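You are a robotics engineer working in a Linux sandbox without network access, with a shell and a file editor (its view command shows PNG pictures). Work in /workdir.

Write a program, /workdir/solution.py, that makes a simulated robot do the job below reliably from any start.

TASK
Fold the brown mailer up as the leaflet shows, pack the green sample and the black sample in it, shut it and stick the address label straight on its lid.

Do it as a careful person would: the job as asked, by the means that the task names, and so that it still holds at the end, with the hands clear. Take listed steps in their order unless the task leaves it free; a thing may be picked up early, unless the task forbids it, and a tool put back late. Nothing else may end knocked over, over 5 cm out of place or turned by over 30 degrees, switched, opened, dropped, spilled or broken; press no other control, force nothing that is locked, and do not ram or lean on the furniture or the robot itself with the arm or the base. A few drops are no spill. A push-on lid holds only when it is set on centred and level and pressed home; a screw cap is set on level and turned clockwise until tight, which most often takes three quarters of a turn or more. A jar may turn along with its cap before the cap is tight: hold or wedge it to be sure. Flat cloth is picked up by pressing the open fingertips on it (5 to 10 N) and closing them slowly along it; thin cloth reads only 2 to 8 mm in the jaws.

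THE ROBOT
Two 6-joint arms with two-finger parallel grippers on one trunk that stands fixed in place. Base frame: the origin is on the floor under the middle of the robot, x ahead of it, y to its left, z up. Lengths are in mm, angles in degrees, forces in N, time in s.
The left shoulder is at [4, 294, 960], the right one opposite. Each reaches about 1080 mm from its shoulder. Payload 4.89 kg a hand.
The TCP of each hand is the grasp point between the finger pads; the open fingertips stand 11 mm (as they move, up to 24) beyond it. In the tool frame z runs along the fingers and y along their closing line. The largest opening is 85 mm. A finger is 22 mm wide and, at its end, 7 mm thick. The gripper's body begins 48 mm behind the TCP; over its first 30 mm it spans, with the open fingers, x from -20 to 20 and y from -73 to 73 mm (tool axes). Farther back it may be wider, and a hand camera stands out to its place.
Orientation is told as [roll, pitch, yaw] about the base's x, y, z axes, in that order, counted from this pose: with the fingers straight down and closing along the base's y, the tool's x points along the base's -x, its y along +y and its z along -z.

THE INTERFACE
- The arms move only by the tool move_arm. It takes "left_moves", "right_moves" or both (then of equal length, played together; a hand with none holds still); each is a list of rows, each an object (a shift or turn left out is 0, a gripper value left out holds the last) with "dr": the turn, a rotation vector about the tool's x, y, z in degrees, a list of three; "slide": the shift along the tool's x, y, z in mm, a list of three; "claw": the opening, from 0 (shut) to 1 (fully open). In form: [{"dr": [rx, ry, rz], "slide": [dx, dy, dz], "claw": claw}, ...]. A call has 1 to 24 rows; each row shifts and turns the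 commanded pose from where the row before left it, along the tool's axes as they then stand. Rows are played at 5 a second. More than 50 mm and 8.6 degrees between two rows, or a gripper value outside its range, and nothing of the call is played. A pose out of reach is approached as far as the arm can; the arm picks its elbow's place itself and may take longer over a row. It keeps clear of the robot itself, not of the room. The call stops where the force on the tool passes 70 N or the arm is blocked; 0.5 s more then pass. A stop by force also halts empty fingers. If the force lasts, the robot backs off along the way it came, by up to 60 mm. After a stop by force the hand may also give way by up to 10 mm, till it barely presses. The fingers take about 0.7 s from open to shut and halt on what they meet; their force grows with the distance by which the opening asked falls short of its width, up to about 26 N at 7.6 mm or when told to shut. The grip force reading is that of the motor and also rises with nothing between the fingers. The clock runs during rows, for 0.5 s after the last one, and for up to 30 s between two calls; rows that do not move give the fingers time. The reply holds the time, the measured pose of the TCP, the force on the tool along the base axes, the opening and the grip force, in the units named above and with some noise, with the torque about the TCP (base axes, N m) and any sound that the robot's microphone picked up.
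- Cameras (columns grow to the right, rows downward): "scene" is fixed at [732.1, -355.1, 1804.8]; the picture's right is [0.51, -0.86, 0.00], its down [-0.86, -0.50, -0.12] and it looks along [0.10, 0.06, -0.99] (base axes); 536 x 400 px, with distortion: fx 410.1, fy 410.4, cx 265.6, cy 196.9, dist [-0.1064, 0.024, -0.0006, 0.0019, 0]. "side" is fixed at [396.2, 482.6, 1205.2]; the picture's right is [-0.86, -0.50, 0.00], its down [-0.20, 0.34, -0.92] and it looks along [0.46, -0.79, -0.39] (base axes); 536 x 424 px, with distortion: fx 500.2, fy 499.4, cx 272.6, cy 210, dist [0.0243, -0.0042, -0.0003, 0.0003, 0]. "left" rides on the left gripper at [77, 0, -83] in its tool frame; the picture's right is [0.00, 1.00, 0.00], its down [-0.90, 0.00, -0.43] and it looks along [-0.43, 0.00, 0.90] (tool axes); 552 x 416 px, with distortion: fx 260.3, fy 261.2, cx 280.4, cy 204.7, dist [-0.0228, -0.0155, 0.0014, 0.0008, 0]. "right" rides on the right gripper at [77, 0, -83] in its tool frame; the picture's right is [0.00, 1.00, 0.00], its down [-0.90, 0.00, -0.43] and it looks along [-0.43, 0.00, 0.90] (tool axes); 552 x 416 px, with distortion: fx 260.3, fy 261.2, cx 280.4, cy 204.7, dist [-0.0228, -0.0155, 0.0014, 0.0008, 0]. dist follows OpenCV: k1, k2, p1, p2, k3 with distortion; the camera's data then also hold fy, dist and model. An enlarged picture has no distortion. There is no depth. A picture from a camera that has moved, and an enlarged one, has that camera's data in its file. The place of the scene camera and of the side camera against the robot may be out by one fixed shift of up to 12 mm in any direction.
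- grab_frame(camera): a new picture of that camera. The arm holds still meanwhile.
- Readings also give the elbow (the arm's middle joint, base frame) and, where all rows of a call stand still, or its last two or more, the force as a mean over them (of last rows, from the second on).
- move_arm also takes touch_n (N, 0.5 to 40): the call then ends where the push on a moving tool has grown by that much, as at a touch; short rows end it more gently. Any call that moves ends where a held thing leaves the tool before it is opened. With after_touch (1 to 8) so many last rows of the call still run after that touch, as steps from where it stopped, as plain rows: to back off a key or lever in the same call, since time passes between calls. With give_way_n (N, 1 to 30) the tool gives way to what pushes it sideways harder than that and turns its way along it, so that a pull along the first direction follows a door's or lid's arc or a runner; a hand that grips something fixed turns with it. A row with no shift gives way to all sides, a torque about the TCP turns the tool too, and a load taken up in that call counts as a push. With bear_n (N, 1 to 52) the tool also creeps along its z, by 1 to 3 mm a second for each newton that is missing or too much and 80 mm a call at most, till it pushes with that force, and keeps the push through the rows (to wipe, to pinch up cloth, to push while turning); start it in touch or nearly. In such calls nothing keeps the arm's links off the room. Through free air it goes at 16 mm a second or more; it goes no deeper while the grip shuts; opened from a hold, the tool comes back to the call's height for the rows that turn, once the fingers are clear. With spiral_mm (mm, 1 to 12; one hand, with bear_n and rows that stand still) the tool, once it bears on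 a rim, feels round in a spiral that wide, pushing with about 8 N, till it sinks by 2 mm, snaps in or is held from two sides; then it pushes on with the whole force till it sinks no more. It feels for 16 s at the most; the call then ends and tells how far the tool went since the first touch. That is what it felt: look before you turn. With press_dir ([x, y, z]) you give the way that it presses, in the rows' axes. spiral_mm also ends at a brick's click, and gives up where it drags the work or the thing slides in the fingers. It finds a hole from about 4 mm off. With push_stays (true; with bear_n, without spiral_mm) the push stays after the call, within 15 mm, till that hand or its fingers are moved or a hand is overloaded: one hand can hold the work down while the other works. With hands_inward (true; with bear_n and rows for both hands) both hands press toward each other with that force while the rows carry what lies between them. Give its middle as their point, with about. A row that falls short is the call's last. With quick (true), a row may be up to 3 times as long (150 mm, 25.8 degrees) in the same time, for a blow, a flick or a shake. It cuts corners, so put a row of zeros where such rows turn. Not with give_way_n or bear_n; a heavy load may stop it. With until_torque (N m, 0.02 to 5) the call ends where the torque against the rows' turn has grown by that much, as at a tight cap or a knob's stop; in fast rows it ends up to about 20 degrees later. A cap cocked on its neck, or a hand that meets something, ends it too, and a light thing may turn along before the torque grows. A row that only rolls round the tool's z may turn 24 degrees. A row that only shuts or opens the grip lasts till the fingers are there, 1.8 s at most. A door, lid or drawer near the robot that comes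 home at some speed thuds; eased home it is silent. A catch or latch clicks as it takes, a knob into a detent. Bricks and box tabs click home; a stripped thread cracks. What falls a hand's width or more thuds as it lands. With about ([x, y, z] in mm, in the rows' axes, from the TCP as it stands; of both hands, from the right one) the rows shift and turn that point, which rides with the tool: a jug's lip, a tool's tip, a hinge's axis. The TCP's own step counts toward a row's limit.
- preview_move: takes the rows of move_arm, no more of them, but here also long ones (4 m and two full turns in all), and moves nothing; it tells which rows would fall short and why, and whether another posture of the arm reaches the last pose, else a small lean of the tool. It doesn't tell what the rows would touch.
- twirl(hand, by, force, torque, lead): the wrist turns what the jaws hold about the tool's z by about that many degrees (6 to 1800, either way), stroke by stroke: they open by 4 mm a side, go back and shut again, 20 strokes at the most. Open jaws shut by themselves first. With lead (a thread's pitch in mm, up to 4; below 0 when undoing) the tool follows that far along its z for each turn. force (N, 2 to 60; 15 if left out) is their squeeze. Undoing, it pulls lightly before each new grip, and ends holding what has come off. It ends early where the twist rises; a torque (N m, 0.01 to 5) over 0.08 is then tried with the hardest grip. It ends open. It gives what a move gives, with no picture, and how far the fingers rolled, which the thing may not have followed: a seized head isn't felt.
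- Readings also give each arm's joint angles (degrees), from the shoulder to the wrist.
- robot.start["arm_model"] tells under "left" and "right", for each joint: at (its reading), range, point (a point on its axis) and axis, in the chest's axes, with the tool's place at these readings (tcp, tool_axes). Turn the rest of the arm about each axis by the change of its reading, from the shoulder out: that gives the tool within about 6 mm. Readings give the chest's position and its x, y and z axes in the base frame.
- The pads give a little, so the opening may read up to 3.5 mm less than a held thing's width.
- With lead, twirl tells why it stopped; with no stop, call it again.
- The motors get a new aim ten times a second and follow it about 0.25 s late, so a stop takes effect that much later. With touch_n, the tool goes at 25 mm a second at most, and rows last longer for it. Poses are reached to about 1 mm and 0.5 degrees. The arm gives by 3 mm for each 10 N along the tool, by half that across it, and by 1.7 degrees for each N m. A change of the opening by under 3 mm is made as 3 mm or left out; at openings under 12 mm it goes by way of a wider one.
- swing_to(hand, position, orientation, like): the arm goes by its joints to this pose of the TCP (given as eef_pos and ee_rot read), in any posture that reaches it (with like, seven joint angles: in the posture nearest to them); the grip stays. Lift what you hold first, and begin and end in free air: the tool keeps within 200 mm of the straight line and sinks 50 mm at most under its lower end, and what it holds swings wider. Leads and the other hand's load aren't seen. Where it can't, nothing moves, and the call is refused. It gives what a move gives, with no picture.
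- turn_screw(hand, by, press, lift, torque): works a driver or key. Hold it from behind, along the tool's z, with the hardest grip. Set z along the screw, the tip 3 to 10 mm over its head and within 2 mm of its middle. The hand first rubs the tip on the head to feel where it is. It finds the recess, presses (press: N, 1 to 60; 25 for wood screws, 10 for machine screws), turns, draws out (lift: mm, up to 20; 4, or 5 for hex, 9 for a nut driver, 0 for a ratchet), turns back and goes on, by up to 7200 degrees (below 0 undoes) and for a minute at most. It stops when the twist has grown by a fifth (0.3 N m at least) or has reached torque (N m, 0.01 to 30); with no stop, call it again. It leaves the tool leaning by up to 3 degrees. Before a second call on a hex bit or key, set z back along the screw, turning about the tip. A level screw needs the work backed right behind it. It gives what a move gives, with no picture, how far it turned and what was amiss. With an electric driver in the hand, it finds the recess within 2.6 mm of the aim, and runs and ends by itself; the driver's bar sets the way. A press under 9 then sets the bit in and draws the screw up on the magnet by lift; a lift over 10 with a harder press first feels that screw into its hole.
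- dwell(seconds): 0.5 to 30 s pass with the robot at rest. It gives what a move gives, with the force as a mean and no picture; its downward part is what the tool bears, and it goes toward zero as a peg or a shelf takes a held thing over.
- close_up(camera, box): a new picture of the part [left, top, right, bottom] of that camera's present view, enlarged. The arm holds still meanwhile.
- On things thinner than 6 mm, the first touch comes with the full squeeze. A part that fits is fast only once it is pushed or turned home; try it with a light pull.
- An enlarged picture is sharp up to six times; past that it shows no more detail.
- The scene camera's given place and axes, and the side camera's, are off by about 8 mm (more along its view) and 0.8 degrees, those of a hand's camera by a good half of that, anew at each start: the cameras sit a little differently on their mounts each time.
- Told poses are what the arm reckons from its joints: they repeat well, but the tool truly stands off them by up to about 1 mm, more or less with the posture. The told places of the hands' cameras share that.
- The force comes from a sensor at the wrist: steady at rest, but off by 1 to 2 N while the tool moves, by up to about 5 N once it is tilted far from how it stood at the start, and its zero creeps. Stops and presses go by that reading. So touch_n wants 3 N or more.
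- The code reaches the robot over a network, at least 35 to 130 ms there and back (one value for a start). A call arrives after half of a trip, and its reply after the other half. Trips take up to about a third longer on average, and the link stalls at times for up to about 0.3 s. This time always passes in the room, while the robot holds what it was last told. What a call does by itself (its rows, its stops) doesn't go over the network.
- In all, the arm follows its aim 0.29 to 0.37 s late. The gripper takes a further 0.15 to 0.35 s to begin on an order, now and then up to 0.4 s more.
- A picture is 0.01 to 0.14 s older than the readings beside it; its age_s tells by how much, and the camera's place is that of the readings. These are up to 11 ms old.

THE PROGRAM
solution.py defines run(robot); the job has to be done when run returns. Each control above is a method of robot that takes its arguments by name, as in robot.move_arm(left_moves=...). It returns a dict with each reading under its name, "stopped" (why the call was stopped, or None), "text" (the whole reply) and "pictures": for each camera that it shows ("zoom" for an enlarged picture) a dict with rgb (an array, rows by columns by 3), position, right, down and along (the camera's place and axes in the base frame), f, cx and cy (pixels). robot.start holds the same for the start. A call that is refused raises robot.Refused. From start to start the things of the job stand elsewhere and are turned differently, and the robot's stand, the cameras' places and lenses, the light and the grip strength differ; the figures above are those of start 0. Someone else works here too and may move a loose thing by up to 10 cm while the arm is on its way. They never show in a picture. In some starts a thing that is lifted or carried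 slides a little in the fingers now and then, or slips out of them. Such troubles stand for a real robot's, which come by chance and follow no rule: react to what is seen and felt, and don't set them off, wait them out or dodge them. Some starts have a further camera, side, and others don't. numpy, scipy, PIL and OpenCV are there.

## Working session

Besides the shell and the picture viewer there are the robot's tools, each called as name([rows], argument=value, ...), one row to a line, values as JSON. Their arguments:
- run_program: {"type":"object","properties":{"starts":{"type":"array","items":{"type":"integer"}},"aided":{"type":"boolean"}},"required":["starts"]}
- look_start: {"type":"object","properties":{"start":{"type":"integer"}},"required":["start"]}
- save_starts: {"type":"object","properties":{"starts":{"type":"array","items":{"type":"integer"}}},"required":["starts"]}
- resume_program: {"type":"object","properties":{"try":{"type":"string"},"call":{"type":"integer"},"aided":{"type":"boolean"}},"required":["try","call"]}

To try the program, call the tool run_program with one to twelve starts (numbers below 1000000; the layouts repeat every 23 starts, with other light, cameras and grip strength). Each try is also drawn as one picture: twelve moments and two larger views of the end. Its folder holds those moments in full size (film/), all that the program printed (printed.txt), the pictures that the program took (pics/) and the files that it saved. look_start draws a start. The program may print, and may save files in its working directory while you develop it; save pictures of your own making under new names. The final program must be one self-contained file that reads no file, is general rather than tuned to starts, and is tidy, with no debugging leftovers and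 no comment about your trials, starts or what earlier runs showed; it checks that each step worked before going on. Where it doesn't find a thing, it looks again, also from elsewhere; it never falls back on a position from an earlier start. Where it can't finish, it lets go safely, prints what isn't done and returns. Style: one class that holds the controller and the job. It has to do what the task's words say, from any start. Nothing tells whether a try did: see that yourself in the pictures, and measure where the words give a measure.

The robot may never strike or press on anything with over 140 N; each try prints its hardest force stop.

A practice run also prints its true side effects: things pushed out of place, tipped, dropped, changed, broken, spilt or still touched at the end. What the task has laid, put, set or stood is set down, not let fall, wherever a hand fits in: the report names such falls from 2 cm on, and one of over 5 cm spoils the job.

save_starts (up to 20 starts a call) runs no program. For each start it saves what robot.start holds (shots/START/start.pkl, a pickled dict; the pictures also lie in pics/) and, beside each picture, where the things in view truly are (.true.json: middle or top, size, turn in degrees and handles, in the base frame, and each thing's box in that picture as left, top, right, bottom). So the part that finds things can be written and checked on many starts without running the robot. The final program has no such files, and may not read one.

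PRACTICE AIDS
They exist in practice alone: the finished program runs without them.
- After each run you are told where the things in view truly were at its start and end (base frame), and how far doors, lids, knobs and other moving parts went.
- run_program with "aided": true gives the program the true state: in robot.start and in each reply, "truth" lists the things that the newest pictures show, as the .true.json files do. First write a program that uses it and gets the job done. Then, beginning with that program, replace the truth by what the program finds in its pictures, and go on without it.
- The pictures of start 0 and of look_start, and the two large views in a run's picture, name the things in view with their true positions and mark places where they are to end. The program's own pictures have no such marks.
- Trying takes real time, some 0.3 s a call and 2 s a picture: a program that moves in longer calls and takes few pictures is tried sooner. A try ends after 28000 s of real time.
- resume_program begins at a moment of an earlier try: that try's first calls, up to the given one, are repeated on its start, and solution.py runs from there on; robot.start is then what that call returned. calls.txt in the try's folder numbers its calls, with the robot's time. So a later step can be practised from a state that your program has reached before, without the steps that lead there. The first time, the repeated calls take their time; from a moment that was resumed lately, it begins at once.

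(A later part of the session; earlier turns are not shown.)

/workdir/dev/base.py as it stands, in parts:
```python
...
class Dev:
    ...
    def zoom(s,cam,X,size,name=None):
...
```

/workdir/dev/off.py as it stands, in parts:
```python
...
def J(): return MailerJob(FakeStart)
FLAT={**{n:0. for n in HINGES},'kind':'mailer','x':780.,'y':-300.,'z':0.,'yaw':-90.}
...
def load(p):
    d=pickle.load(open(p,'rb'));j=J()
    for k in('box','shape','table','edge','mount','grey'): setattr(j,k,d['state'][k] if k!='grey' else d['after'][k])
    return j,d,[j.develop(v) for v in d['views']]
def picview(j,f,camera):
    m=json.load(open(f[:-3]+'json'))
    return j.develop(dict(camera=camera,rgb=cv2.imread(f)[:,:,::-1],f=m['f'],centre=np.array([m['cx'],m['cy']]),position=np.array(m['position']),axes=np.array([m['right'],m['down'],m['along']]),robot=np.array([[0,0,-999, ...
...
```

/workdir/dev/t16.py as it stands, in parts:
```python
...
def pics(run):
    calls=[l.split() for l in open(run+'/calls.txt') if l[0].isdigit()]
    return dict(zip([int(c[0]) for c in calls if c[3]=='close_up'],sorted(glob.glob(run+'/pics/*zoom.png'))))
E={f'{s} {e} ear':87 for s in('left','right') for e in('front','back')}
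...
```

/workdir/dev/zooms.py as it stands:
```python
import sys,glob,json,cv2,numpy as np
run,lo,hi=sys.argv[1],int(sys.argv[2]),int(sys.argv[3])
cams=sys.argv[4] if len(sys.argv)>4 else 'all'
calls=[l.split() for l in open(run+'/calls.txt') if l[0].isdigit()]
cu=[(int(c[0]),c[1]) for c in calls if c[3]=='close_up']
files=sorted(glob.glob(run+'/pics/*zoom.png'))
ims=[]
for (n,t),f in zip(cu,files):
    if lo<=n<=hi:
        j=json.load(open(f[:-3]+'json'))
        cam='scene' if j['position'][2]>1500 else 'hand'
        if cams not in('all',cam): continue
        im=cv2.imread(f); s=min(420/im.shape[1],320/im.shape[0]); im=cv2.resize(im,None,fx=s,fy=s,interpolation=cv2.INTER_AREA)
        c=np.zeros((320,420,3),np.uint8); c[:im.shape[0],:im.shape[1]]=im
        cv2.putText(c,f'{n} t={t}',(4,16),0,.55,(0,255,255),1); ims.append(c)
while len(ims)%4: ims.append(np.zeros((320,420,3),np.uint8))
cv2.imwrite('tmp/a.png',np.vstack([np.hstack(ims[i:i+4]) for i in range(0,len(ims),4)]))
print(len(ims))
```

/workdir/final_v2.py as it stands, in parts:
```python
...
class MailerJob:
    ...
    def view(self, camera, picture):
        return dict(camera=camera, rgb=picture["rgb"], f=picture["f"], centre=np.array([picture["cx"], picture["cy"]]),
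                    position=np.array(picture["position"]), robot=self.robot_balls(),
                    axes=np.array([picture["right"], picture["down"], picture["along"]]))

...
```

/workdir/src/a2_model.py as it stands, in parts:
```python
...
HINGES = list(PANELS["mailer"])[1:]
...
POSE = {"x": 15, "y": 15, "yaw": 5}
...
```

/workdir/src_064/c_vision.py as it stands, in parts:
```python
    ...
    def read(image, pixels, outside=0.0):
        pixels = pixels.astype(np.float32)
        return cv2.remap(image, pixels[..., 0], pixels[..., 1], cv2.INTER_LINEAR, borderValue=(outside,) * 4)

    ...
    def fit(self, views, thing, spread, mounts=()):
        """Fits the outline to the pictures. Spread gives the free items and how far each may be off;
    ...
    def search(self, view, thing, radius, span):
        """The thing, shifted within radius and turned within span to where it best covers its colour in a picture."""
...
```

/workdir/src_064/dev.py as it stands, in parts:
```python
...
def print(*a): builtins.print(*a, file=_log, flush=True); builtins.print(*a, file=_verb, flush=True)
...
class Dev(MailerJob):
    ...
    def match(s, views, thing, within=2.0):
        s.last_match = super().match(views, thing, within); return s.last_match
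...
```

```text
truly, parts that move: brown mailer right front ear turns from 90 (shut) to 0 (open) degrees: -0 at the start, -16 to 158.2 on the way, 89.3 at the end; brown mailer right inner wall turns from 90 (shut) to 0 (open) degrees: -0 at the start, -0.1 to 99.8 on the way, 85.5 at the end; brown mailer right wall top turns from 90 (shut) to 0 (open) degrees: -0 at the start, -0 to 100.1 on the way, 93.8 at the end; brown mailer right outer wall turns from 90 (shut) to 0 (open) degrees: -0 at the start, -0.2 to 90.6 on the way, 89.5 at the end; brown mailer left inner wall turns from 90 (shut) to 0 (open) degrees: -0 at the start, -0 to 100.2 on the way, 85.7 at the end; brown mailer left wall top turns from 90 (shut) to 0 (open) degrees: -0 at the start, -0.1 to 99.3 on the way, 93.6 at the end; brown mailer front wall turns from 90 (shut) to 0 (open) degrees: -0 at the start, -0 to 143.9 on the way, 89.1 at the end; brown mailer left front ear turns from 90 (shut) to 0 (open) degrees: -0 at the start, -16 to 157.4 on the way, 89.3 at the end
The mailer is folded, packed, shut and labelled.

start 201: the program ran to its end; ended at 814 s after 525 calls; force stops 0; side effects: none; picture: runs/067_start201/film.png
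truly, at the start (base frame, mm): brown mailer middle [738.0, -375.0, 731.0], turned -111.0 degrees; green sample middle [809.0, -106.0, 738.0], turned -87.0 degrees; brown mailer inside top [742.0, -376.0, 733.0], turned -111.0 degrees; black sample middle [692.0, -13.0, 738.0], turned 30.0 degrees; address label middle [836.0, -619.0, 806.0], turned -122.0 degrees; brown mailer left inner wall middle [802.0, -209.0, 731.0], turned to -0.0 degrees (shut 90.0, open 0.0); brown mailer left front ear middle [709.0, -259.0, 731.0], turned to -0.0 degrees (shut 90.0, open 0.0); brown mailer left wall top middle [791.0, -239.0, 731.0], turned to -0.0 degrees (shut 90.0, open 0.0); brown mailer left outer wall middle [779.0, -269.0, 731.0], turned to -0.0 degrees (shut 90.0, open 0.0); brown mailer right inner wall middle [675.0, -541.0, 731.0], turned to -0.0 degrees (shut 90.0, open 0.0); brown mailer right front ear middle [639.0, -441.0, 731.0], turned to -0.0 degrees (shut 90.0, open 0.0); brown mailer right wall top middle [686.0, -511.0, 731.0], turned to -0.0 degrees (shut 90.0, open 0.0); brown mailer right outer wall middle [698.0, -480.0, 731.0], turned to -0.0 degrees (shut 90.0, open 0.0); brown mailer front wall middle [672.0, -350.0, 731.0], turned to 0.0 degrees (shut 90.0, open 0.0); brown mailer left back ear middle [838.0, -308.0, 731.0], turned to 0.0 degrees (shut 90.0, open 0.0)
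truly, at the end (base frame, mm): brown mailer middle [665.0, -148.0, 731.0], turned -91.0 degrees; green sample middle [668.0, -149.0, 741.0], turned -91.0 degrees; brown mailer inside top [669.0, -148.0, 733.0], turned -91.0 degrees; black sample middle [664.0, -148.0, 758.0], turned -91.0 degrees; address label middle [665.0, -167.0, 790.0], turned -91.0 degrees; brown mailer left wall top middle [666.0, -68.0, 791.0], turned to 86.3 degrees (shut 90.0, open 0.0); brown mailer right wall top middle [663.0, -228.0, 791.0], turned to 88.8 degrees (shut 90.0, open 0.0); brown mailer left front ear middle [642.0, -68.0, 759.0], turned to 89.3 degrees (shut 90.0, open 0.0); brown mailer right front ear middle [639.0, -228.0, 759.0], turned to 89.3 degrees (shut 90.0, open 0.0); brown mailer left outer wall middle [666.0, -65.0, 761.0], turned to 89.5 degrees (shut 90.0, open 0.0); brown mailer right outer wall middle [663.0, -232.0, 761.0], turned to 89.5 degrees (shut 90.0, open 0.0); brown mailer left inner wall middle [666.0, -72.0, 762.0], turned to 93.0 degrees (shut 90.0, open 0.0); brown mailer right inner wall middle [664.0, -225.0, 762.0], turned to 90.5 degrees (shut 90.0, open 0.0); brown mailer left lid wing middle [669.0, -78.0, 768.0], turned to 95.0 degrees (shut 90.0, open 0.0); brown mailer right lid wing middle [666.0, -218.0, 768.0], turned to 96.4 degrees (shut 90.0, open 0.0); brown mailer right back ear middle [687.0, -229.0, 759.0], turned to 89.3 degrees (shut 90.0, open 0.0)
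truly, parts that move: brown mailer left inner wall turns from 90 (shut) to 0 (open) degrees: -0 at the start, -0 to 109.1 on the way, 93 at the end; brown mailer left front ear turns from 90 (shut) to 0 (open) degrees: -0 at the start, -14 to 157.4 on the way, 89.3 at the end; brown mailer left wall top turns from 90 (shut) to 0 (open) degrees: -0 at the start, -0 to 99.4 on the way, 86.3 at the end; brown mailer left outer wall turns from 90 (shut) to 0 (open) degrees: -0 at the start, -0.2 to 90.4 on the way, 89.5 at the end; brown mailer right inner wall turns from 90 (shut) to 0 (open) degrees: -0 at the start, -0 to 109.5 on the way, 90.5 at the end; brown mailer right front ear turns from 90 (shut) to 0 (open) degrees: -0 at the start, -14 to 155.5 on the way, 89.3 at the end; brown mailer right wall top turns from 90 (shut) to 0 (open) degrees: -0 at the start, -0.2 to 100.1 on the way, 88.8 at the end; brown mailer right outer wall turns from 90 (shut) to 0 (open) degrees: -0 at the start, -0.3 to 90.5 on the way, 89.5 at the end
The mailer is folded, packed, shut and labelled.

start 202: the program ran to its end; ended at 853 s after 547 calls; force stops 0; side effects: none; picture: runs/067_start202/film.png
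truly, at the start (base frame, mm): brown mailer middle [692.0, -381.0, 731.0], turned -98.0 degrees; green sample middle [773.0, -3.0, 738.0], turned 119.0 degrees; brown mailer inside top [696.0, -382.0, 733.0], turned -98.0 degrees; black sample middle [900.0, -126.0, 738.0], turned -124.0 degrees; address label middle [728.0, -676.0, 806.0], turned -61.0 degrees; brown mailer right front ear middle [610.0, -468.0, 731.0], turned to -0.0 degrees (shut 90.0, open 0.0); brown mailer right inner wall middle [667.0, -557.0, 731.0], turned to -0.0 degrees (shut 90.0, open 0.0); brown mailer right wall top middle [672.0, -526.0, 731.0], turned to -0.0 degrees (shut 90.0, open 0.0); brown mailer right outer wall middle [676.0, -493.0, 731.0], turned to -0.0 degrees (shut 90.0, open 0.0); brown mailer front wall middle [622.0, -371.0, 731.0], turned to 0.0 degrees (shut 90.0, open 0.0); brown mailer right back ear middle [747.0, -488.0, 731.0], turned to 0.0 degrees (shut 90.0, open 0.0); label feeder middle [784.0, -646.0, 767.0], turned -61.0 degrees; brown mailer back wall middle [763.0, -391.0, 731.0], turned to -0.0 degrees (shut 90.0, open 0.0); brown mailer left inner wall middle [717.0, -205.0, 731.0], turned to -0.0 degrees (shut 90.0, open 0.0); brown mailer left front ear middle [638.0, -275.0, 731.0], turned to -0.0 degrees (shut 90.0, open 0.0); brown mailer right lid wing middle [817.0, -493.0, 731.0], turned to 0.0 degrees (shut 90.0, open 0.0)
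truly, at the end (base frame, mm): brown mailer middle [663.0, -151.0, 731.0], turned -88.0 degrees; green sample middle [662.0, -149.0, 741.0], turned 92.0 degrees; brown mailer inside top [667.0, -150.0, 733.0], turned -88.0 degrees; black sample middle [664.0, -150.0, 758.0], turned 92.0 degrees; address label middle [664.0, -169.0, 790.0], turned -89.0 degrees; brown mailer left wall top middle [660.0, -70.0, 791.0], turned to 86.2 degrees (shut 90.0, open 0.0); brown mailer right wall top middle [665.0, -231.0, 790.0], turned to 94.0 degrees (shut 90.0, open 0.0); brown mailer right front ear middle [640.0, -231.0, 759.0], turned to 89.3 degrees (shut 90.0, open 0.0); brown mailer left front ear middle [636.0, -71.0, 759.0], turned to 89.3 degrees (shut 90.0, open 0.0); brown mailer left outer wall middle [660.0, -67.0, 761.0], turned to 89.5 degrees (shut 90.0, open 0.0); brown mailer right outer wall middle [665.0, -234.0, 761.0], turned to 89.5 degrees (shut 90.0, open 0.0); brown mailer left inner wall middle [660.0, -74.0, 762.0], turned to 93.0 degrees (shut 90.0, open 0.0); brown mailer right inner wall middle [665.0, -227.0, 761.0], turned to 85.3 degrees (shut 90.0, open 0.0); brown mailer right lid wing middle [667.0, -221.0, 768.0], turned to 93.7 degrees (shut 90.0, open 0.0); brown mailer left lid wing middle [663.0, -81.0, 768.0], turned to 96.9 degrees (shut 90.0, open 0.0); brown mailer left back ear middle [684.0, -70.0, 759.0], turned to 89.3 degrees (shut 90.0, open 0.0)
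truly, parts that move: brown mailer right front ear turns from 90 (shut) to 0 (open) degrees: -0 at the start, -23.8 to 161.4 on the way, 89.3 at the end; brown mailer right inner wall turns from 90 (shut) to 0 (open) degrees: -0 at the start, -0 to 100 on the way, 85.3 at the end; brown mailer right wall top turns from 90 (shut) to 0 (open) degrees: -0 at the start, -0.1 to 99.2 on the way, 94 at the end; brown mailer right outer wall turns from 90 (shut) to 0 (open) degrees: -0 at the start, -0.2 to 90.5 on the way, 89.5 at the end; brown mailer front wall turns from 90 (shut) to 0 (open) degrees: 0 at the start, 0 to 146.9 on the way, 89.1 at the end; brown mailer right back ear turns from 90 (shut) to 0 (open) degrees: 0 at the start, -20.4 to 153 on the way, 89.3 at the end; brown mailer back wall turns from 90 (shut) to 0 (open) degrees: -0 at the start, -0.2 to 145.3 on the way, 91.3 at the end; brown mailer left inner wall turns from 90 (shut) to 0 (open) degrees: -0 at the start, -0 to 109.3 on the way, 93 at the end
Moving the black sample aside: the load slipped out of the fingers
The mailer is folded, packed, shut and labelled.

start 203: the program ran to its end; ended at 878 s after 537 calls; force stops 0; side effects: none; picture: runs/067_start203/film.png
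truly, at the start (base frame, mm): brown mailer middle [732.0, -298.0, 731.0], turned 67.0 degrees; green sample middle [799.0, 75.0, 738.0], turned 1.0 degrees; brown mailer inside top [729.0, -297.0, 733.0], turned 67.0 degrees; black sample middle [932.0, 37.0, 738.0], turned 160.0 degrees; address label middle [809.0, -570.0, 806.0], turned -59.0 degrees; brown mailer left inner wall middle [662.0, -462.0, 731.0], turned to -0.0 degrees (shut 90.0, open 0.0); brown mailer left wall top middle [675.0, -432.0, 731.0], turned to -0.0 degrees (shut 90.0, open 0.0); brown mailer left outer wall middle [688.0, -402.0, 731.0], turned to -0.0 degrees (shut 90.0, open 0.0); brown mailer left back ear middle [630.0, -361.0, 731.0], turned to 0.0 degrees (shut 90.0, open 0.0); brown mailer left front ear middle [757.0, -415.0, 731.0], turned to -0.0 degrees (shut 90.0, open 0.0); brown mailer left lid wing middle [567.0, -329.0, 731.0], turned to 0.0 degrees (shut 90.0, open 0.0); label feeder middle [864.0, -538.0, 767.0], turned -59.0 degrees; brown mailer right lid wing middle [641.0, -158.0, 731.0], turned to 0.0 degrees (shut 90.0, open 0.0); brown mailer back wall middle [667.0, -270.0, 731.0], turned to -0.0 degrees (shut 90.0, open 0.0); brown mailer lid middle [603.0, -243.0, 731.0], turned to -0.0 degrees (shut 90.0, open 0.0); brown mailer front wall middle [797.0, -326.0, 731.0], turned to -0.0 degrees (shut 90.0, open 0.0)
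truly, at the end (base frame, mm): brown mailer middle [659.0, -150.0, 731.0], turned -91.0 degrees; green sample middle [656.0, -150.0, 741.0], turned -91.0 degrees; brown mailer inside top [663.0, -150.0, 733.0], turned -91.0 degrees; black sample middle [658.0, -150.0, 758.0], turned 89.0 degrees; address label middle [658.0, -169.0, 790.0], turned -91.0 degrees; brown mailer right wall top middle [658.0, -230.0, 790.0], turned to 91.6 degrees (shut 90.0, open 0.0); brown mailer left wall top middle [660.0, -70.0, 791.0], turned to 87.0 degrees (shut 90.0, open 0.0); brown mailer right front ear middle [633.0, -230.0, 759.0], turned to 89.3 degrees (shut 90.0, open 0.0); brown mailer left front ear middle [636.0, -70.0, 759.0], turned to 89.3 degrees (shut 90.0, open 0.0); brown mailer right outer wall middle [658.0, -234.0, 761.0], turned to 89.5 degrees (shut 90.0, open 0.0); brown mailer left outer wall middle [660.0, -67.0, 761.0], turned to 89.5 degrees (shut 90.0, open 0.0); brown mailer right inner wall middle [658.0, -227.0, 762.0], turned to 87.7 degrees (shut 90.0, open 0.0); brown mailer right lid wing middle [660.0, -220.0, 768.0], turned to 95.5 degrees (shut 90.0, open 0.0); brown mailer left inner wall middle [660.0, -74.0, 762.0], turned to 92.3 degrees (shut 90.0, open 0.0); brown mailer left lid wing middle [662.0, -80.0, 768.0], turned to 95.7 degrees (shut 90.0, open 0.0); brown mailer right back ear middle [681.0, -231.0, 759.0], turned to 89.3 degrees (shut 90.0, open 0.0)
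truly, parts that move: brown mailer left inner wall turns from 90 (shut) to 0 (open) degrees: -0 at the start, -0 to 109.3 on the way, 92.3 at the end; brown mailer left wall top turns from 90 (shut) to 0 (open) degrees: -0 at the start, -0 to 99.5 on the way, 87 at the end; brown mailer left outer wall turns from 90 (shut) to 0 (open) degrees: -0 at the start, -0.2 to 90.4 on the way, 89.5 at the end; brown mailer left back ear turns from 90 (shut) to 0 (open) degrees: 0 at the start, -21.9 to 152.5 on the way, 89.3 at the end; brown mailer left front ear turns from 90 (shut) to 0 (open) degrees: -0 at the start, -25 to 158.5 on the way, 89.3 at the end; brown mailer left lid wing turns from 90 (shut) to 0 (open) degrees: 0 at the start, 0 to 167.3 on the way, 95.7 at the end; brown mailer right lid wing turns from 90 (shut) to 0 (open) degrees: 0 at the start, 0 to 166.8 on the way, 95.5 at the end; brown mailer back wall turns from 90 (shut) to 0 (open) degrees: -0 at the start, -0.2 to 145.9 on the way, 91.3 at the end
Moving the green sample aside: the green sample has been moved
The mailer is folded, packed, shut and labelled.

start 204: the program ran to its end; ended at 867 s after 541 calls; force stops 0; side effects: none; picture: runs/067_start204/film.png
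truly, at the start (base frame, mm): brown mailer middle [719.0, -304.0, 731.0], turned -103.0 degrees; green sample middle [843.0, 79.0, 738.0], turned -107.0 degrees; brown mailer inside top [723.0, -305.0, 733.0], turned -103.0 degrees; black sample middle [900.0, -104.0, 738.0], turned -148.0 degrees; address label middle [788.0, -671.0, 806.0], turned -68.0 degrees; brown mailer left inner wall middle [759.0, -131.0, 731.0], turned to -0.0 degrees (shut 90.0, open 0.0); brown mailer left wall top middle [752.0, -162.0, 731.0], turned to -0.0 degrees (shut 90.0, open 0.0); brown mailer left front ear middle [673.0, -194.0, 731.0], turned to -0.0 degrees (shut 90.0, open 0.0); brown mailer right inner wall middle [679.0, -478.0, 731.0], turned to -0.0 degrees (shut 90.0, open 0.0); brown mailer left outer wall middle [744.0, -194.0, 731.0], turned to -0.0 degrees (shut 90.0, open 0.0); brown mailer right wall top middle [686.0, -447.0, 731.0], turned to -0.0 degrees (shut 90.0, open 0.0); brown mailer right front ear middle [630.0, -384.0, 731.0], turned to -0.0 degrees (shut 90.0, open 0.0); brown mailer right outer wall middle [694.0, -415.0, 731.0], turned to -0.0 degrees (shut 90.0, open 0.0); brown mailer left back ear middle [808.0, -225.0, 731.0], turned to 0.0 degrees (shut 90.0, open 0.0); brown mailer right back ear middle [765.0, -415.0, 731.0], turned to 0.0 degrees (shut 90.0, open 0.0); brown mailer front wall middle [650.0, -289.0, 731.0], turned to 0.0 degrees (shut 90.0, open 0.0)
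truly, at the end (base frame, mm): brown mailer middle [667.0, -149.0, 731.0], turned -90.0 degrees; green sample middle [665.0, -150.0, 741.0], turned 90.0 degrees; brown mailer inside top [671.0, -149.0, 733.0], turned -90.0 degrees; black sample middle [669.0, -150.0, 758.0], turned 91.0 degrees; address label middle [668.0, -169.0, 790.0], turned -90.0 degrees; brown mailer left wall top middle [666.0, -69.0, 790.0], turned to 92.8 degrees (shut 90.0, open 0.0); brown mailer right wall top middle [667.0, -229.0, 791.0], turned to 87.8 degrees (shut 90.0, open 0.0); brown mailer left front ear middle [642.0, -69.0, 759.0], turned to 89.3 degrees (shut 90.0, open 0.0); brown mailer right front ear middle [643.0, -229.0, 759.0], turned to 89.3 degrees (shut 90.0, open 0.0); brown mailer left outer wall middle [666.0, -65.0, 761.0], turned to 89.5 degrees (shut 90.0, open 0.0); brown mailer right outer wall middle [667.0, -233.0, 761.0], turned to 89.5 degrees (shut 90.0, open 0.0); brown mailer left inner wall middle [666.0, -73.0, 762.0], turned to 86.5 degrees (shut 90.0, open 0.0); brown mailer left lid wing middle [669.0, -79.0, 768.0], turned to 96.6 degrees (shut 90.0, open 0.0); brown mailer right inner wall middle [667.0, -225.0, 762.0], turned to 91.5 degrees (shut 90.0, open 0.0); brown mailer right lid wing middle [669.0, -219.0, 768.0], turned to 95.3 degrees (shut 90.0, open 0.0); brown mailer left back ear middle [689.0, -69.0, 759.0], turned to 89.3 degrees (shut 90.0, open 0.0)
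truly, parts that move: brown mailer left inner wall turns from 90 (shut) to 0 (open) degrees: -0 at the start, -0 to 109.2 on the way, 86.5 at the end; brown mailer left wall top turns from 90 (shut) to 0 (open) degrees: -0 at the start, -0 to 100 on the way, 92.8 at the end; brown mailer left front ear turns from 90 (shut) to 0 (open) degrees: -0 at the start, -18.4 to 155.4 on the way, 89.3 at the end; brown mailer right inner wall turns from 90 (shut) to 0 (open) degrees: -0 at the start, -0 to 109.5 on the way, 91.5 at the end; brown mailer left outer wall turns from 90 (shut) to 0 (open) degrees: -0 at the start, -0.2 to 90.5 on the way, 89.5 at the end; brown mailer right wall top turns from 90 (shut) to 0 (open) degrees: -0 at the start, -0 to 100 on the way, 87.8 at the end; brown mailer right front ear turns from 90 (shut) to 0 (open) degrees: -0 at the start, -18.4 to 160.5 on the way, 89.3 at the end; brown mailer right outer wall turns from 90 (shut) to 0 (open) degrees: -0 at the start, -0.2 to 90.5 on the way, 89.5 at the end
The mailer is folded, packed, shut and labelled.

start 206: the program ran to its end; ended at 795 s after 528 calls; force stops 0; side effects: none; picture: runs/067_start206/film.png
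truly, at the start (base frame, mm): brown mailer middle [757.0, -310.0, 731.0], turned -113.0 degrees; green sample middle [784.0, 19.0, 738.0], turned 168.0 degrees; brown mailer inside top [760.0, -312.0, 733.0], turned -113.0 degrees; black sample middle [886.0, -68.0, 738.0], turned -62.0 degrees; address label middle [666.0, -687.0, 806.0], turned -110.0 degrees; brown mailer right front ear middle [654.0, -373.0, 731.0], turned to -0.0 degrees (shut 90.0, open 0.0); brown mailer right inner wall middle [686.0, -474.0, 731.0], turned to -0.0 degrees (shut 90.0, open 0.0); brown mailer right wall top middle [699.0, -444.0, 731.0], turned to -0.0 degrees (shut 90.0, open 0.0); brown mailer right outer wall middle [712.0, -414.0, 731.0], turned to -0.0 degrees (shut 90.0, open 0.0); brown mailer front wall middle [692.0, -282.0, 731.0], turned to 0.0 degrees (shut 90.0, open 0.0); brown mailer right back ear middle [781.0, -427.0, 731.0], turned to 0.0 degrees (shut 90.0, open 0.0); brown mailer back wall middle [822.0, -338.0, 731.0], turned to -0.0 degrees (shut 90.0, open 0.0); brown mailer right lid wing middle [848.0, -451.0, 731.0], turned to 0.0 degrees (shut 90.0, open 0.0); label feeder middle [725.0, -709.0, 767.0], turned -110.0 degrees; brown mailer left front ear middle [732.0, -193.0, 731.0], turned to -0.0 degrees (shut 90.0, open 0.0); brown mailer left outer wall middle [801.0, -206.0, 731.0], turned to -0.0 degrees (shut 90.0, open 0.0)
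truly, at the end (base frame, mm): brown mailer middle [662.0, -148.0, 731.0], turned -91.0 degrees; green sample middle [661.0, -147.0, 741.0], turned 89.0 degrees; brown mailer inside top [666.0, -148.0, 733.0], turned -91.0 degrees; black sample middle [662.0, -147.0, 758.0], turned -91.0 degrees; address label middle [663.0, -168.0, 790.0], turned -91.0 degrees; brown mailer left wall top middle [664.0, -67.0, 790.0], turned to 92.6 degrees (shut 90.0, open 0.0); brown mailer right wall top middle [661.0, -228.0, 791.0], turned to 88.3 degrees (shut 90.0, open 0.0); brown mailer left front ear middle [639.0, -67.0, 759.0], turned to 89.4 degrees (shut 90.0, open 0.0); brown mailer right front ear middle [637.0, -227.0, 759.0], turned to 89.3 degrees (shut 90.0, open 0.0); brown mailer left outer wall middle [664.0, -64.0, 761.0], turned to 89.5 degrees (shut 90.0, open 0.0); brown mailer right outer wall middle [661.0, -231.0, 761.0], turned to 89.5 degrees (shut 90.0, open 0.0); brown mailer left inner wall middle [664.0, -71.0, 762.0], turned to 86.7 degrees (shut 90.0, open 0.0); brown mailer left lid wing middle [666.0, -78.0, 768.0], turned to 96.2 degrees (shut 90.0, open 0.0); brown mailer right inner wall middle [661.0, -224.0, 762.0], turned to 91.0 degrees (shut 90.0, open 0.0); brown mailer right lid wing middle [663.0, -217.0, 768.0], turned to 96.3 degrees (shut 90.0, open 0.0); brown mailer left back ear middle [687.0, -68.0, 759.0], turned to 89.3 degrees (shut 90.0, open 0.0)
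truly, parts that move: brown mailer right front ear turns from 90 (shut) to 0 (open) degrees: -0 at the start, -19.6 to 156.5 on the way, 89.3 at the end; brown mailer right inner wall turns from 90 (shut) to 0 (open) degrees: -0 at the start, -0 to 107.8 on the way, 91 at the end; brown mailer right wall top turns from 90 (shut) to 0 (open) degrees: -0 at the start, -0 to 100 on the way, 88.3 at the end; brown mailer right outer wall turns from 90 (shut) to 0 (open) degrees: -0 at the start, -0.2 to 90.5 on the way, 89.5 at the end; brown mailer front wall turns from 90 (shut) to 0 (open) degrees: 0 at the start, 0 to 145.3 on the way, 89.1 at the end; brown mailer right back ear turns from 90 (shut) to 0 (open) degrees: 0 at the start, -13.6 to 154 on the way, 89.3 at the end; brown mailer back wall turns from 90 (shut) to 0 (open) degrees: -0 at the start, -0.2 to 142.8 on the way, 91.3 at the end; brown mailer right lid wing turns from 90 (shut) to 0 (open) degrees: 0 at the start, 0 to 169.6 on the way, 96.3 at the end
The mailer is folded, packed, shut and labelled.

start 207: the program ran to its end; ended at 829 s after 524 calls; force stops 0; side effects: none; picture: runs/067_start207/film.png
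truly, at the start (base frame, mm): brown mailer middle [731.0, -270.0, 731.0], turned -95.0 degrees; green sample middle [933.0, 70.0, 738.0], turned 49.0 degrees; brown mailer inside top [735.0, -270.0, 733.0], turned -95.0 degrees; black sample middle [907.0, -84.0, 738.0], turned -73.0 degrees; address label middle [939.0, -631.0, 806.0], turned -89.0 degrees; brown mailer right inner wall middle [715.0, -447.0, 731.0], turned to -0.0 degrees (shut 90.0, open 0.0); brown mailer right front ear middle [653.0, -361.0, 731.0], turned to -0.0 degrees (shut 90.0, open 0.0); brown mailer right wall top middle [718.0, -415.0, 731.0], turned to -0.0 degrees (shut 90.0, open 0.0); brown mailer right outer wall middle [721.0, -383.0, 731.0], turned to -0.0 degrees (shut 90.0, open 0.0); brown mailer left inner wall middle [747.0, -93.0, 731.0], turned to -0.0 degrees (shut 90.0, open 0.0); brown mailer left wall top middle [744.0, -125.0, 731.0], turned to -0.0 degrees (shut 90.0, open 0.0); brown mailer right back ear middle [791.0, -373.0, 731.0], turned to 0.0 degrees (shut 90.0, open 0.0); brown mailer front wall middle [661.0, -264.0, 731.0], turned to -0.0 degrees (shut 90.0, open 0.0); brown mailer left front ear middle [671.0, -167.0, 731.0], turned to -0.0 degrees (shut 90.0, open 0.0); brown mailer left outer wall middle [741.0, -158.0, 731.0], turned to -0.0 degrees (shut 90.0, open 0.0); brown mailer right lid wing middle [862.0, -375.0, 731.0], turned to 0.0 degrees (shut 90.0, open 0.0)
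truly, at the end (base frame, mm): brown mailer middle [711.0, -151.0, 731.0], turned -90.0 degrees; green sample middle [713.0, -151.0, 741.0], turned -89.0 degrees; brown mailer inside top [715.0, -151.0, 733.0], turned -90.0 degrees; black sample middle [711.0, -151.0, 758.0], turned 90.0 degrees; address label middle [714.0, -172.0, 790.0], turned -90.0 degrees; brown mailer right wall top middle [711.0, -231.0, 791.0], turned to 88.6 degrees (shut 90.0, open 0.0); brown mailer left wall top middle [711.0, -71.0, 791.0], turned to 90.3 degrees (shut 90.0, open 0.0); brown mailer right front ear middle [687.0, -231.0, 759.0], turned to 89.3 degrees (shut 90.0, open 0.0); brown mailer left front ear middle [687.0, -71.0, 759.0], turned to 89.3 degrees (shut 90.0, open 0.0); brown mailer right outer wall middle [712.0, -235.0, 761.0], turned to 89.5 degrees (shut 90.0, open 0.0); brown mailer left outer wall middle [711.0, -68.0, 761.0], turned to 89.5 degrees (shut 90.0, open 0.0); brown mailer right inner wall middle [711.0, -227.0, 762.0], turned to 90.7 degrees (shut 90.0, open 0.0); brown mailer right lid wing middle [714.0, -221.0, 768.0], turned to 95.9 degrees (shut 90.0, open 0.0); brown mailer left inner wall middle [711.0, -75.0, 762.0], turned to 89.0 degrees (shut 90.0, open 0.0); brown mailer left lid wing middle [714.0, -81.0, 768.0], turned to 94.4 degrees (shut 90.0, open 0.0); brown mailer right back ear middle [735.0, -231.0, 759.0], turned to 89.3 degrees (shut 90.0, open 0.0)
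truly, parts that move: brown mailer right inner wall turns from 90 (shut) to 0 (open) degrees: -0 at the start, -0 to 109.2 on the way, 90.7 at the end; brown mailer right front ear turns from 90 (shut) to 0 (open) degrees: -0 at the start, -18.8 to 155.9 on the way, 89.3 at the end; brown mailer right wall top turns from 90 (shut) to 0 (open) degrees: -0 at the start, -0 to 99.9 on the way, 88.6 at the end; brown mailer right outer wall turns from 90 (shut) to 0 (open) degrees: -0 at the start, -0.2 to 90.6 on the way, 89.5 at the end; brown mailer left inner wall turns from 90 (shut) to 0 (open) degrees: -0 at the start, -0 to 100.4 on the way, 89 at the end; brown mailer left wall top turns from 90 (shut) to 0 (open) degrees: -0 at the start, -0 to 99.4 on the way, 90.3 at the end; brown mailer right back ear turns from 90 (shut) to 0 (open) degrees: 0 at the start, -13.2 to 154.2 on the way, 89.3 at the end; brown mailer front wall turns from 90 (shut) to 0 (open) degrees: -0 at the start, -0 to 145 on the way, 89.1 at the end
The mailer is folded, packed, shut and labelled.

start 208: the program ran to its end; ended at 803 s after 527 calls; force stops 0; side effects: none; picture: runs/067_start208/film.png
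truly, at the start (base frame, mm): brown mailer middle [774.0, -383.0, 731.0], turned 65.0 degrees; green sample middle [696.0, 44.0, 738.0], turned -57.0 degrees; brown mailer inside top [770.0, -382.0, 733.0], turned 65.0 degrees; black sample middle [935.0, -135.0, 738.0], turned -139.0 degrees; address label middle [852.0, -631.0, 806.0], turned -58.0 degrees; brown mailer left lid wing middle [608.0, -410.0, 731.0], turned to 0.0 degrees (shut 90.0, open 0.0); brown mailer tuck flap middle [586.0, -298.0, 731.0], turned to -0.0 degrees (shut 90.0, open 0.0); brown mailer lid middle [646.0, -325.0, 731.0], turned to -0.0 degrees (shut 90.0, open 0.0); brown mailer left back ear middle [670.0, -443.0, 731.0], turned to 0.0 degrees (shut 90.0, open 0.0); brown mailer back wall middle [709.0, -354.0, 731.0], turned to -0.0 degrees (shut 90.0, open 0.0); brown mailer left wall top middle [713.0, -516.0, 731.0], turned to -0.0 degrees (shut 90.0, open 0.0); brown mailer left inner wall middle [699.0, -545.0, 731.0], turned to -0.0 degrees (shut 90.0, open 0.0); brown mailer left outer wall middle [726.0, -486.0, 731.0], turned to -0.0 degrees (shut 90.0, open 0.0); brown mailer right lid wing middle [685.0, -241.0, 731.0], turned to 0.0 degrees (shut 90.0, open 0.0)
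truly, at the end (base frame, mm): brown mailer middle [663.0, -151.0, 731.0], turned -90.0 degrees; green sample middle [661.0, -150.0, 741.0], turned -90.0 degrees; brown mailer inside top [667.0, -151.0, 733.0], turned -90.0 degrees; black sample middle [662.0, -150.0, 758.0], turned 89.0 degrees; address label middle [662.0, -171.0, 790.0], turned -91.0 degrees; brown mailer right wall top middle [662.0, -231.0, 791.0], turned to 88.0 degrees (shut 90.0, open 0.0); brown mailer left wall top middle [663.0, -70.0, 791.0], turned to 86.8 degrees (shut 90.0, open 0.0); brown mailer right front ear middle [638.0, -231.0, 759.0], turned to 89.3 degrees (shut 90.0, open 0.0); brown mailer left front ear middle [639.0, -70.0, 759.0], turned to 89.3 degrees (shut 90.0, open 0.0); brown mailer right outer wall middle [662.0, -234.0, 761.0], turned to 89.5 degrees (shut 90.0, open 0.0); brown mailer left outer wall middle [663.0, -67.0, 761.0], turned to 89.5 degrees (shut 90.0, open 0.0); brown mailer right inner wall middle [662.0, -227.0, 762.0], turned to 91.3 degrees (shut 90.0, open 0.0); brown mailer right lid wing middle [665.0, -221.0, 768.0], turned to 95.4 degrees (shut 90.0, open 0.0); brown mailer left inner wall middle [663.0, -74.0, 762.0], turned to 92.5 degrees (shut 90.0, open 0.0); brown mailer left lid wing middle [665.0, -81.0, 768.0], turned to 95.6 degrees (shut 90.0, open 0.0); brown mailer right back ear middle [685.0, -231.0, 759.0], turned to 89.3 degrees (shut 90.0, open 0.0)
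truly, parts that move: brown mailer left lid wing turns from 90 (shut) to 0 (open) degrees: 0 at the start, 0 to 167.6 on the way, 95.6 at the end; brown mailer tuck flap turns from 90 (shut) to 0 (open) degrees: -0 at the start, -0.2 to 118.4 on the way, 88.1 at the end; brown mailer lid turns from 90 (shut) to 0 (open) degrees: -0 at the start, -7.8 to 91.5 on the way, 91.5 at the end; brown mailer left back ear turns from 90 (shut) to 0 (open) degrees: 0 at the start, -22.3 to 152.4 on the way, 89.3 at the end; brown mailer back wall turns from 90 (shut) to 0 (open) degrees: -0 at the start, -0.2 to 146 on the way, 91.3 at the end; brown mailer left wall top turns from 90 (shut) to 0 (open) degrees: -0 at the start, -0 to 99.3 on the way, 86.8 at the end; brown mailer left inner wall turns from 90 (shut) to 0 (open) degrees: -0 at the start, -0 to 109.2 on the way, 92.5 at the end; brown mailer left outer wall turns from 90 (shut) to 0 (open) degrees: -0 at the start, -0.2 to 90.4 on the way, 89.5 at the end
The mailer is folded, packed, shut and labelled.

start 209: the program ran to its end; ended at 813 s after 531 calls; force stops 0; side effects: none; picture: runs/067_start209/film.png
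truly, at the start (base frame, mm): brown mailer middle [756.0, -356.0, 731.0], turned 138.0 degrees; green sample middle [716.0, -15.0, 738.0], turned 151.0 degrees; brown mailer inside top [753.0, -359.0, 733.0], turned 138.0 degrees; black sample middle [745.0, -147.0, 738.0], turned 175.0 degrees; address label middle [672.0, -696.0, 806.0], turned -67.0 degrees; brown mailer tuck flap middle [617.0, -508.0, 731.0], turned to -0.0 degrees (shut 90.0, open 0.0); brown mailer right lid wing middle [593.0, -396.0, 731.0], turned to 0.0 degrees (shut 90.0, open 0.0); brown mailer lid middle [661.0, -460.0, 731.0], turned to -0.0 degrees (shut 90.0, open 0.0); brown mailer left lid wing middle [730.0, -522.0, 731.0], turned to 0.0 degrees (shut 90.0, open 0.0); brown mailer right back ear middle [637.0, -341.0, 731.0], turned to 0.0 degrees (shut 90.0, open 0.0); label feeder middle [730.0, -671.0, 767.0], turned -67.0 degrees; brown mailer back wall middle [708.0, -409.0, 731.0], turned to -0.0 degrees (shut 90.0, open 0.0); brown mailer right inner wall middle [625.0, -236.0, 731.0], turned to -0.0 degrees (shut 90.0, open 0.0); brown mailer right wall top middle [648.0, -258.0, 731.0], turned to -0.0 degrees (shut 90.0, open 0.0); brown mailer left back ear middle [781.0, -473.0, 731.0], turned to 0.0 degrees (shut 90.0, open 0.0); brown mailer right front ear middle [730.0, -239.0, 731.0], turned to -0.0 degrees (shut 90.0, open 0.0)
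truly, at the end (base frame, mm): brown mailer middle [663.0, -151.0, 731.0], turned -90.0 degrees; green sample middle [663.0, -151.0, 741.0], turned 90.0 degrees; brown mailer inside top [667.0, -151.0, 733.0], turned -90.0 degrees; black sample middle [663.0, -150.0, 758.0], turned 90.0 degrees; address label middle [663.0, -170.0, 790.0], turned -90.0 degrees; brown mailer right wall top middle [663.0, -231.0, 790.0], turned to 90.7 degrees (shut 90.0, open 0.0); brown mailer left wall top middle [664.0, -70.0, 790.0], turned to 92.2 degrees (shut 90.0, open 0.0); brown mailer right front ear middle [638.0, -231.0, 759.0], turned to 89.3 degrees (shut 90.0, open 0.0); brown mailer left front ear middle [640.0, -70.0, 759.0], turned to 89.3 degrees (shut 90.0, open 0.0); brown mailer right outer wall middle [663.0, -234.0, 761.0], turned to 89.5 degrees (shut 90.0, open 0.0); brown mailer left outer wall middle [664.0, -67.0, 761.0], turned to 89.5 degrees (shut 90.0, open 0.0); brown mailer right inner wall middle [663.0, -227.0, 762.0], turned to 88.6 degrees (shut 90.0, open 0.0); brown mailer left inner wall middle [664.0, -74.0, 762.0], turned to 87.1 degrees (shut 90.0, open 0.0); brown mailer right lid wing middle [665.0, -220.0, 768.0], turned to 96.3 degrees (shut 90.0, open 0.0); brown mailer left lid wing middle [666.0, -82.0, 768.0], turned to 98.6 degrees (shut 90.0, open 0.0); brown mailer right back ear middle [686.0, -231.0, 759.0], turned to 89.3 degrees (shut 90.0, open 0.0)
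truly, parts that move: brown mailer tuck flap turns from 90 (shut) to 0 (open) degrees: -0 at the start, -0.4 to 116.2 on the way, 88.1 at the end; brown mailer right lid wing turns from 90 (shut) to 0 (open) degrees: 0 at the start, 0 to 168.9 on the way, 96.3 at the end; brown mailer lid turns from 90 (shut) to 0 (open) degrees: -0 at the start, -7.4 to 91.5 on the way, 91.5 at the end; brown mailer left lid wing turns from 90 (shut) to 0 (open) degrees: 0 at the start, 0 to 171 on the way, 98.6 at the end; brown mailer right back ear turns from 90 (shut) to 0 (open) degrees: 0 at the start, -21.5 to 155.5 on the way, 89.3 at the end; brown mailer back wall turns from 90 (shut) to 0 (open) degrees: -0 at the start, -0.2 to 145.7 on the way, 91.3 at the end; brown mailer right inner wall turns from 90 (shut) to 0 (open) degrees: -0 at the start, -0 to 108.6 on the way, 88.6 at the end; brown mailer right wall top turns from 90 (shut) to 0 (open) degrees: -0 at the start, -0 to 100 on the way, 90.7 at the end
The mailer is folded, packed, shut and labelled.

start 211: the program ran to its end; ended at 887 s after 578 calls; force stops 0; side effects: none; picture: runs/067_start211/film.png
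truly, at the start (base frame, mm): brown mailer middle [830.0, -401.0, 731.0], turned 80.0 degrees; green sample middle [839.0, 83.0, 738.0], turned 87.0 degrees; brown mailer inside top [826.0, -401.0, 733.0], turned 80.0 degrees; black sample middle [783.0, -138.0, 738.0], turned -15.0 degrees; address label middle [849.0, -677.0, 806.0], turned -78.0 degrees; brown mailer tuck flap middle [627.0, -366.0, 731.0], turned to -0.0 degrees (shut 90.0, open 0.0); brown mailer left lid wing middle [677.0, -469.0, 731.0], turned to 0.0 degrees (shut 90.0, open 0.0); brown mailer lid middle [692.0, -377.0, 731.0], turned to -0.0 degrees (shut 90.0, open 0.0); brown mailer right lid wing middle [709.0, -286.0, 731.0], turned to 0.0 degrees (shut 90.0, open 0.0); brown mailer left back ear middle [745.0, -485.0, 731.0], turned to 0.0 degrees (shut 90.0, open 0.0); brown mailer back wall middle [760.0, -389.0, 731.0], turned to -0.0 degrees (shut 90.0, open 0.0); brown mailer right back ear middle [779.0, -293.0, 731.0], turned to 0.0 degrees (shut 90.0, open 0.0)
truly, at the end (base frame, mm): brown mailer middle [717.0, -149.0, 731.0], turned -90.0 degrees; green sample middle [716.0, -149.0, 741.0], turned -90.0 degrees; brown mailer inside top [721.0, -149.0, 733.0], turned -90.0 degrees; black sample middle [716.0, -149.0, 758.0], turned 90.0 degrees; address label middle [718.0, -169.0, 790.0], turned -90.0 degrees; brown mailer left wall top middle [716.0, -69.0, 790.0], turned to 91.4 degrees (shut 90.0, open 0.0); brown mailer right wall top middle [717.0, -230.0, 790.0], turned to 91.4 degrees (shut 90.0, open 0.0); brown mailer left front ear middle [692.0, -69.0, 759.0], turned to 89.3 degrees (shut 90.0, open 0.0); brown mailer right front ear middle [693.0,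 -230.0, 759.0], turned to 89.3 degrees (shut 90.0, open 0.0); brown mailer left outer wall middle [716.0, -66.0, 761.0], turned to 89.5 degrees (shut 90.0, open 0.0); brown mailer right outer wall middle [717.0, -233.0, 761.0], turned to 89.5 degrees (shut 90.0, open 0.0); brown mailer left inner wall middle [716.0, -73.0, 762.0], turned to 87.9 degrees (shut 90.0, open 0.0); brown mailer right inner wall middle [717.0, -226.0, 762.0], turned to 87.9 degrees (shut 90.0, open 0.0); brown mailer left lid wing middle [719.0, -80.0, 768.0], turned to 96.5 degrees (shut 90.0, open 0.0); brown mailer right lid wing middle [719.0, -219.0, 768.0], turned to 95.6 degrees (shut 90.0, open 0.0); brown mailer left back ear middle [739.0, -69.0, 759.0], turned to 89.3 degrees (shut 90.0, open 0.0)
truly, parts that move: brown mailer tuck flap turns from 90 (shut) to 0 (open) degrees: -0 at the start, -0 to 125.5 on the way, 88.1 at the end; brown mailer left lid wing turns from 90 (shut) to 0 (open) degrees: 0 at the start, 0 to 169.1 on the way, 96.5 at the end; brown mailer lid turns from 90 (shut) to 0 (open) degrees: -0 at the start, -7.2 to 91.5 on the way, 91.5 at the end; brown mailer right lid wing turns from 90 (shut) to 0 (open) degrees: 0 at the start, 0 to 167.4 on the way, 95.6 at the end; brown mailer left back ear turns from 90 (shut) to 0 (open) degrees: 0 at the start, -17.5 to 156.2 on the way, 89.3 at the end; brown mailer back wall turns from 90 (shut) to 0 (open) degrees: -0 at the start, -0.2 to 144.2 on the way, 91.3 at the end; brown mailer right back ear turns from 90 (shut) to 0 (open) degrees: 0 at the start, -17.5 to 156.7 on the way, 89.3 at the end; brown mailer left outer wall turns from 90 (shut) to 0 (open) degrees: -0 at the start, -0.2 to 90.4 on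 the way, 89.5 at the end
Moving the black sample aside: the black sample has been moved
Packing the green sample: the load slipped out of the fingers
The mailer is folded, packed, shut and labelled.
```

```bash
cd /workdir
cat > dev/ends.py <<'EOF'
import sys,glob,json,cv2,numpy as np
ims=[]
for run in sorted(glob.glob('runs/'+sys.argv[1]+'*')):
    f=[f for f in sorted(glob.glob(run+'/pics/*zoom.png')) if json.load(open(f[:-3]+'json'))['position'][2]>1500][-1]
    im=cv2.imread(f); s=min(300/im.shape[1],230/im.shape[0]); im=cv2.resize(im,None,fx=s,fy=s,interpolation=cv2.INTER_AREA)
    c=np.zeros((230,300,3),np.uint8); c[:im.shape[0],:im.shape[1]]=im
    cv2.putText(c,run[9:],(4,16),0,.55,(0,255,255),1); ims.append(c)
while len(ims)%4: ims.append(np.zeros((230,300,3),np.uint8))
cv2.imwrite('tmp/a.png',np.vstack([np.hstack(ims[i:i+4]) for i in range(0,len(ims),4)]))
EOF
rm -f tmp/a.png; python3 dev/ends.py 067; awk '$4=="close_up"{print $1}' runs/067_start211/calls.txt | tr '\n' ' ' | cut -c480-900
```

```text
353 355 357 367 368 369 370 371 372 373 374 376 378 388 389 390 391 393 395 400 401 402 409 410 411 412 413 414 415 416 417 418 420 422 427 428 429 436 437 438 439 441 442 443 454 455 456 458 459 460 471 472 473 475 476 477 481 482 483 497 498 499 501 502 503 529 530 531 532 533 534 536 538 549 550 551 552 574 575 576 577 578 
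```

View /workdir/tmp/a.png

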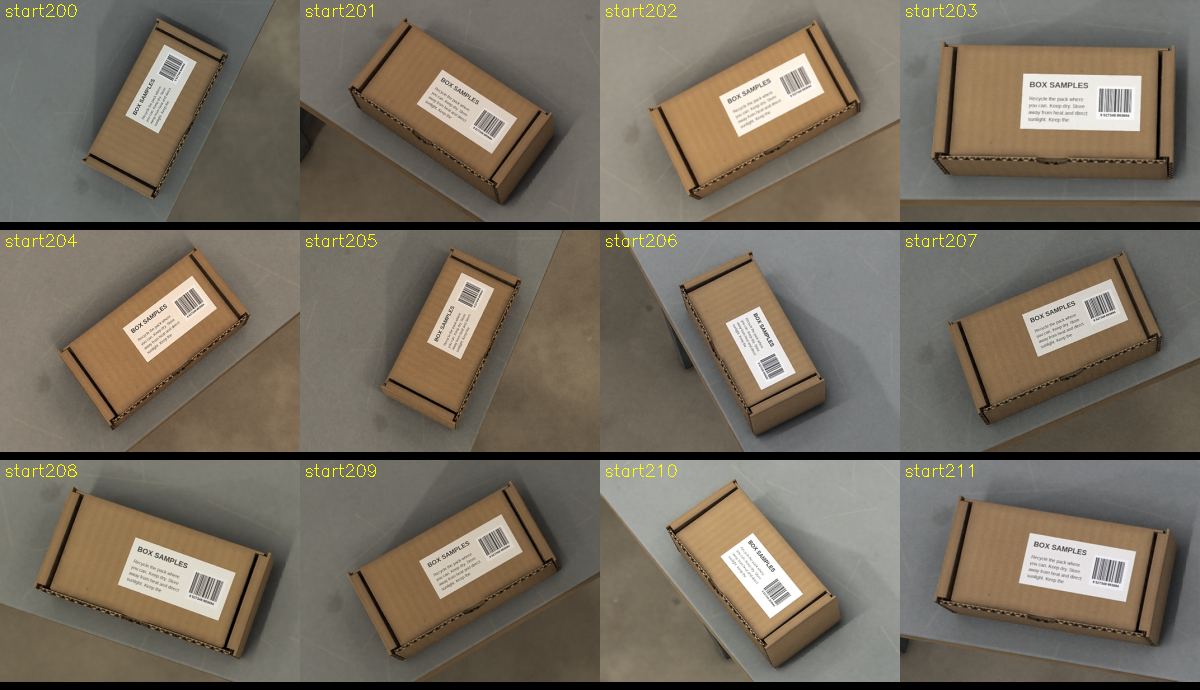

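```bash
cd /workdir && cat > dev/t19.py <<'EOF'
exec(open('/workdir/dev/off.py').read())
# wing angles in the last picture before packing (scene camera only)
E={f'{s} {e}':a for s in('left','right') for e,a in(('front ear',87),('back ear',87),('outer wall',90),('wall top',84),('inner wall',95))}
for run in sorted(glob.glob('runs/'+sys.argv[1]+'*')):
    calls=[l.split() for l in open(run+'/calls.txt') if l[0].isdigit()]
    P=dict(zip([int(c[0]) for c in calls if c[3]=='close_up'],sorted(glob.glob(run+'/pics/*zoom.png'))))
    n=next(n for n in P if n>280 and all(n+i in P for i in range(9)))
    j=J();picview(j,P[2],'scene');v=picview(j,P[n+3],'scene')
    b=j.search(v,{**FLAT,**E,'back wall':88,'front wall':90,'x':685,'y':-150},60,8)
    b=j.fit([v],b,POSE)
    for _ in range(2): b=j.fit([v],b,{**POSE,**{h:15 if 'wing' in h else 4 for h in HINGES}})
    print(run[-3:],n,'m%.2f'%j.match([v],b),' '.join('%.0f'%b[k] for k in('back wall','left lid wing','right lid wing')),end=' | ')
EOF
python3 dev/t19.py 067; rm -f tmp/a.png; python3 dev/zooms.py runs/067_start211 372 403 scene;  python3 -c "
import cv2;im=cv2.imread('tmp/a.png');cv2.imwrite('tmp/a.png',cv2.resize(im,None,fx=.75,fy=.75,interpolation=cv2.INTER_AREA))"
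```

```text
200 331 m0.96 90 -1 -0 | 201 327 m0.94 89 -0 -1 | 202 349 m1.00 89 -0 -0 | 203 339 m0.95 89 -0 -1 | 204 346 m0.94 90 0 2 | 205 333 m0.99 89 -0 -0 | 206 329 m1.00 90 -1 -0 | 207 326 m0.97 89 -1 -0 | 208 329 m1.00 89 -0 -0 | 209 332 m0.96 90 -1 -0 | 210 364 m0.69 83 -5 -5 | 211 342 m0.95 89 -0 -0 | 8
```

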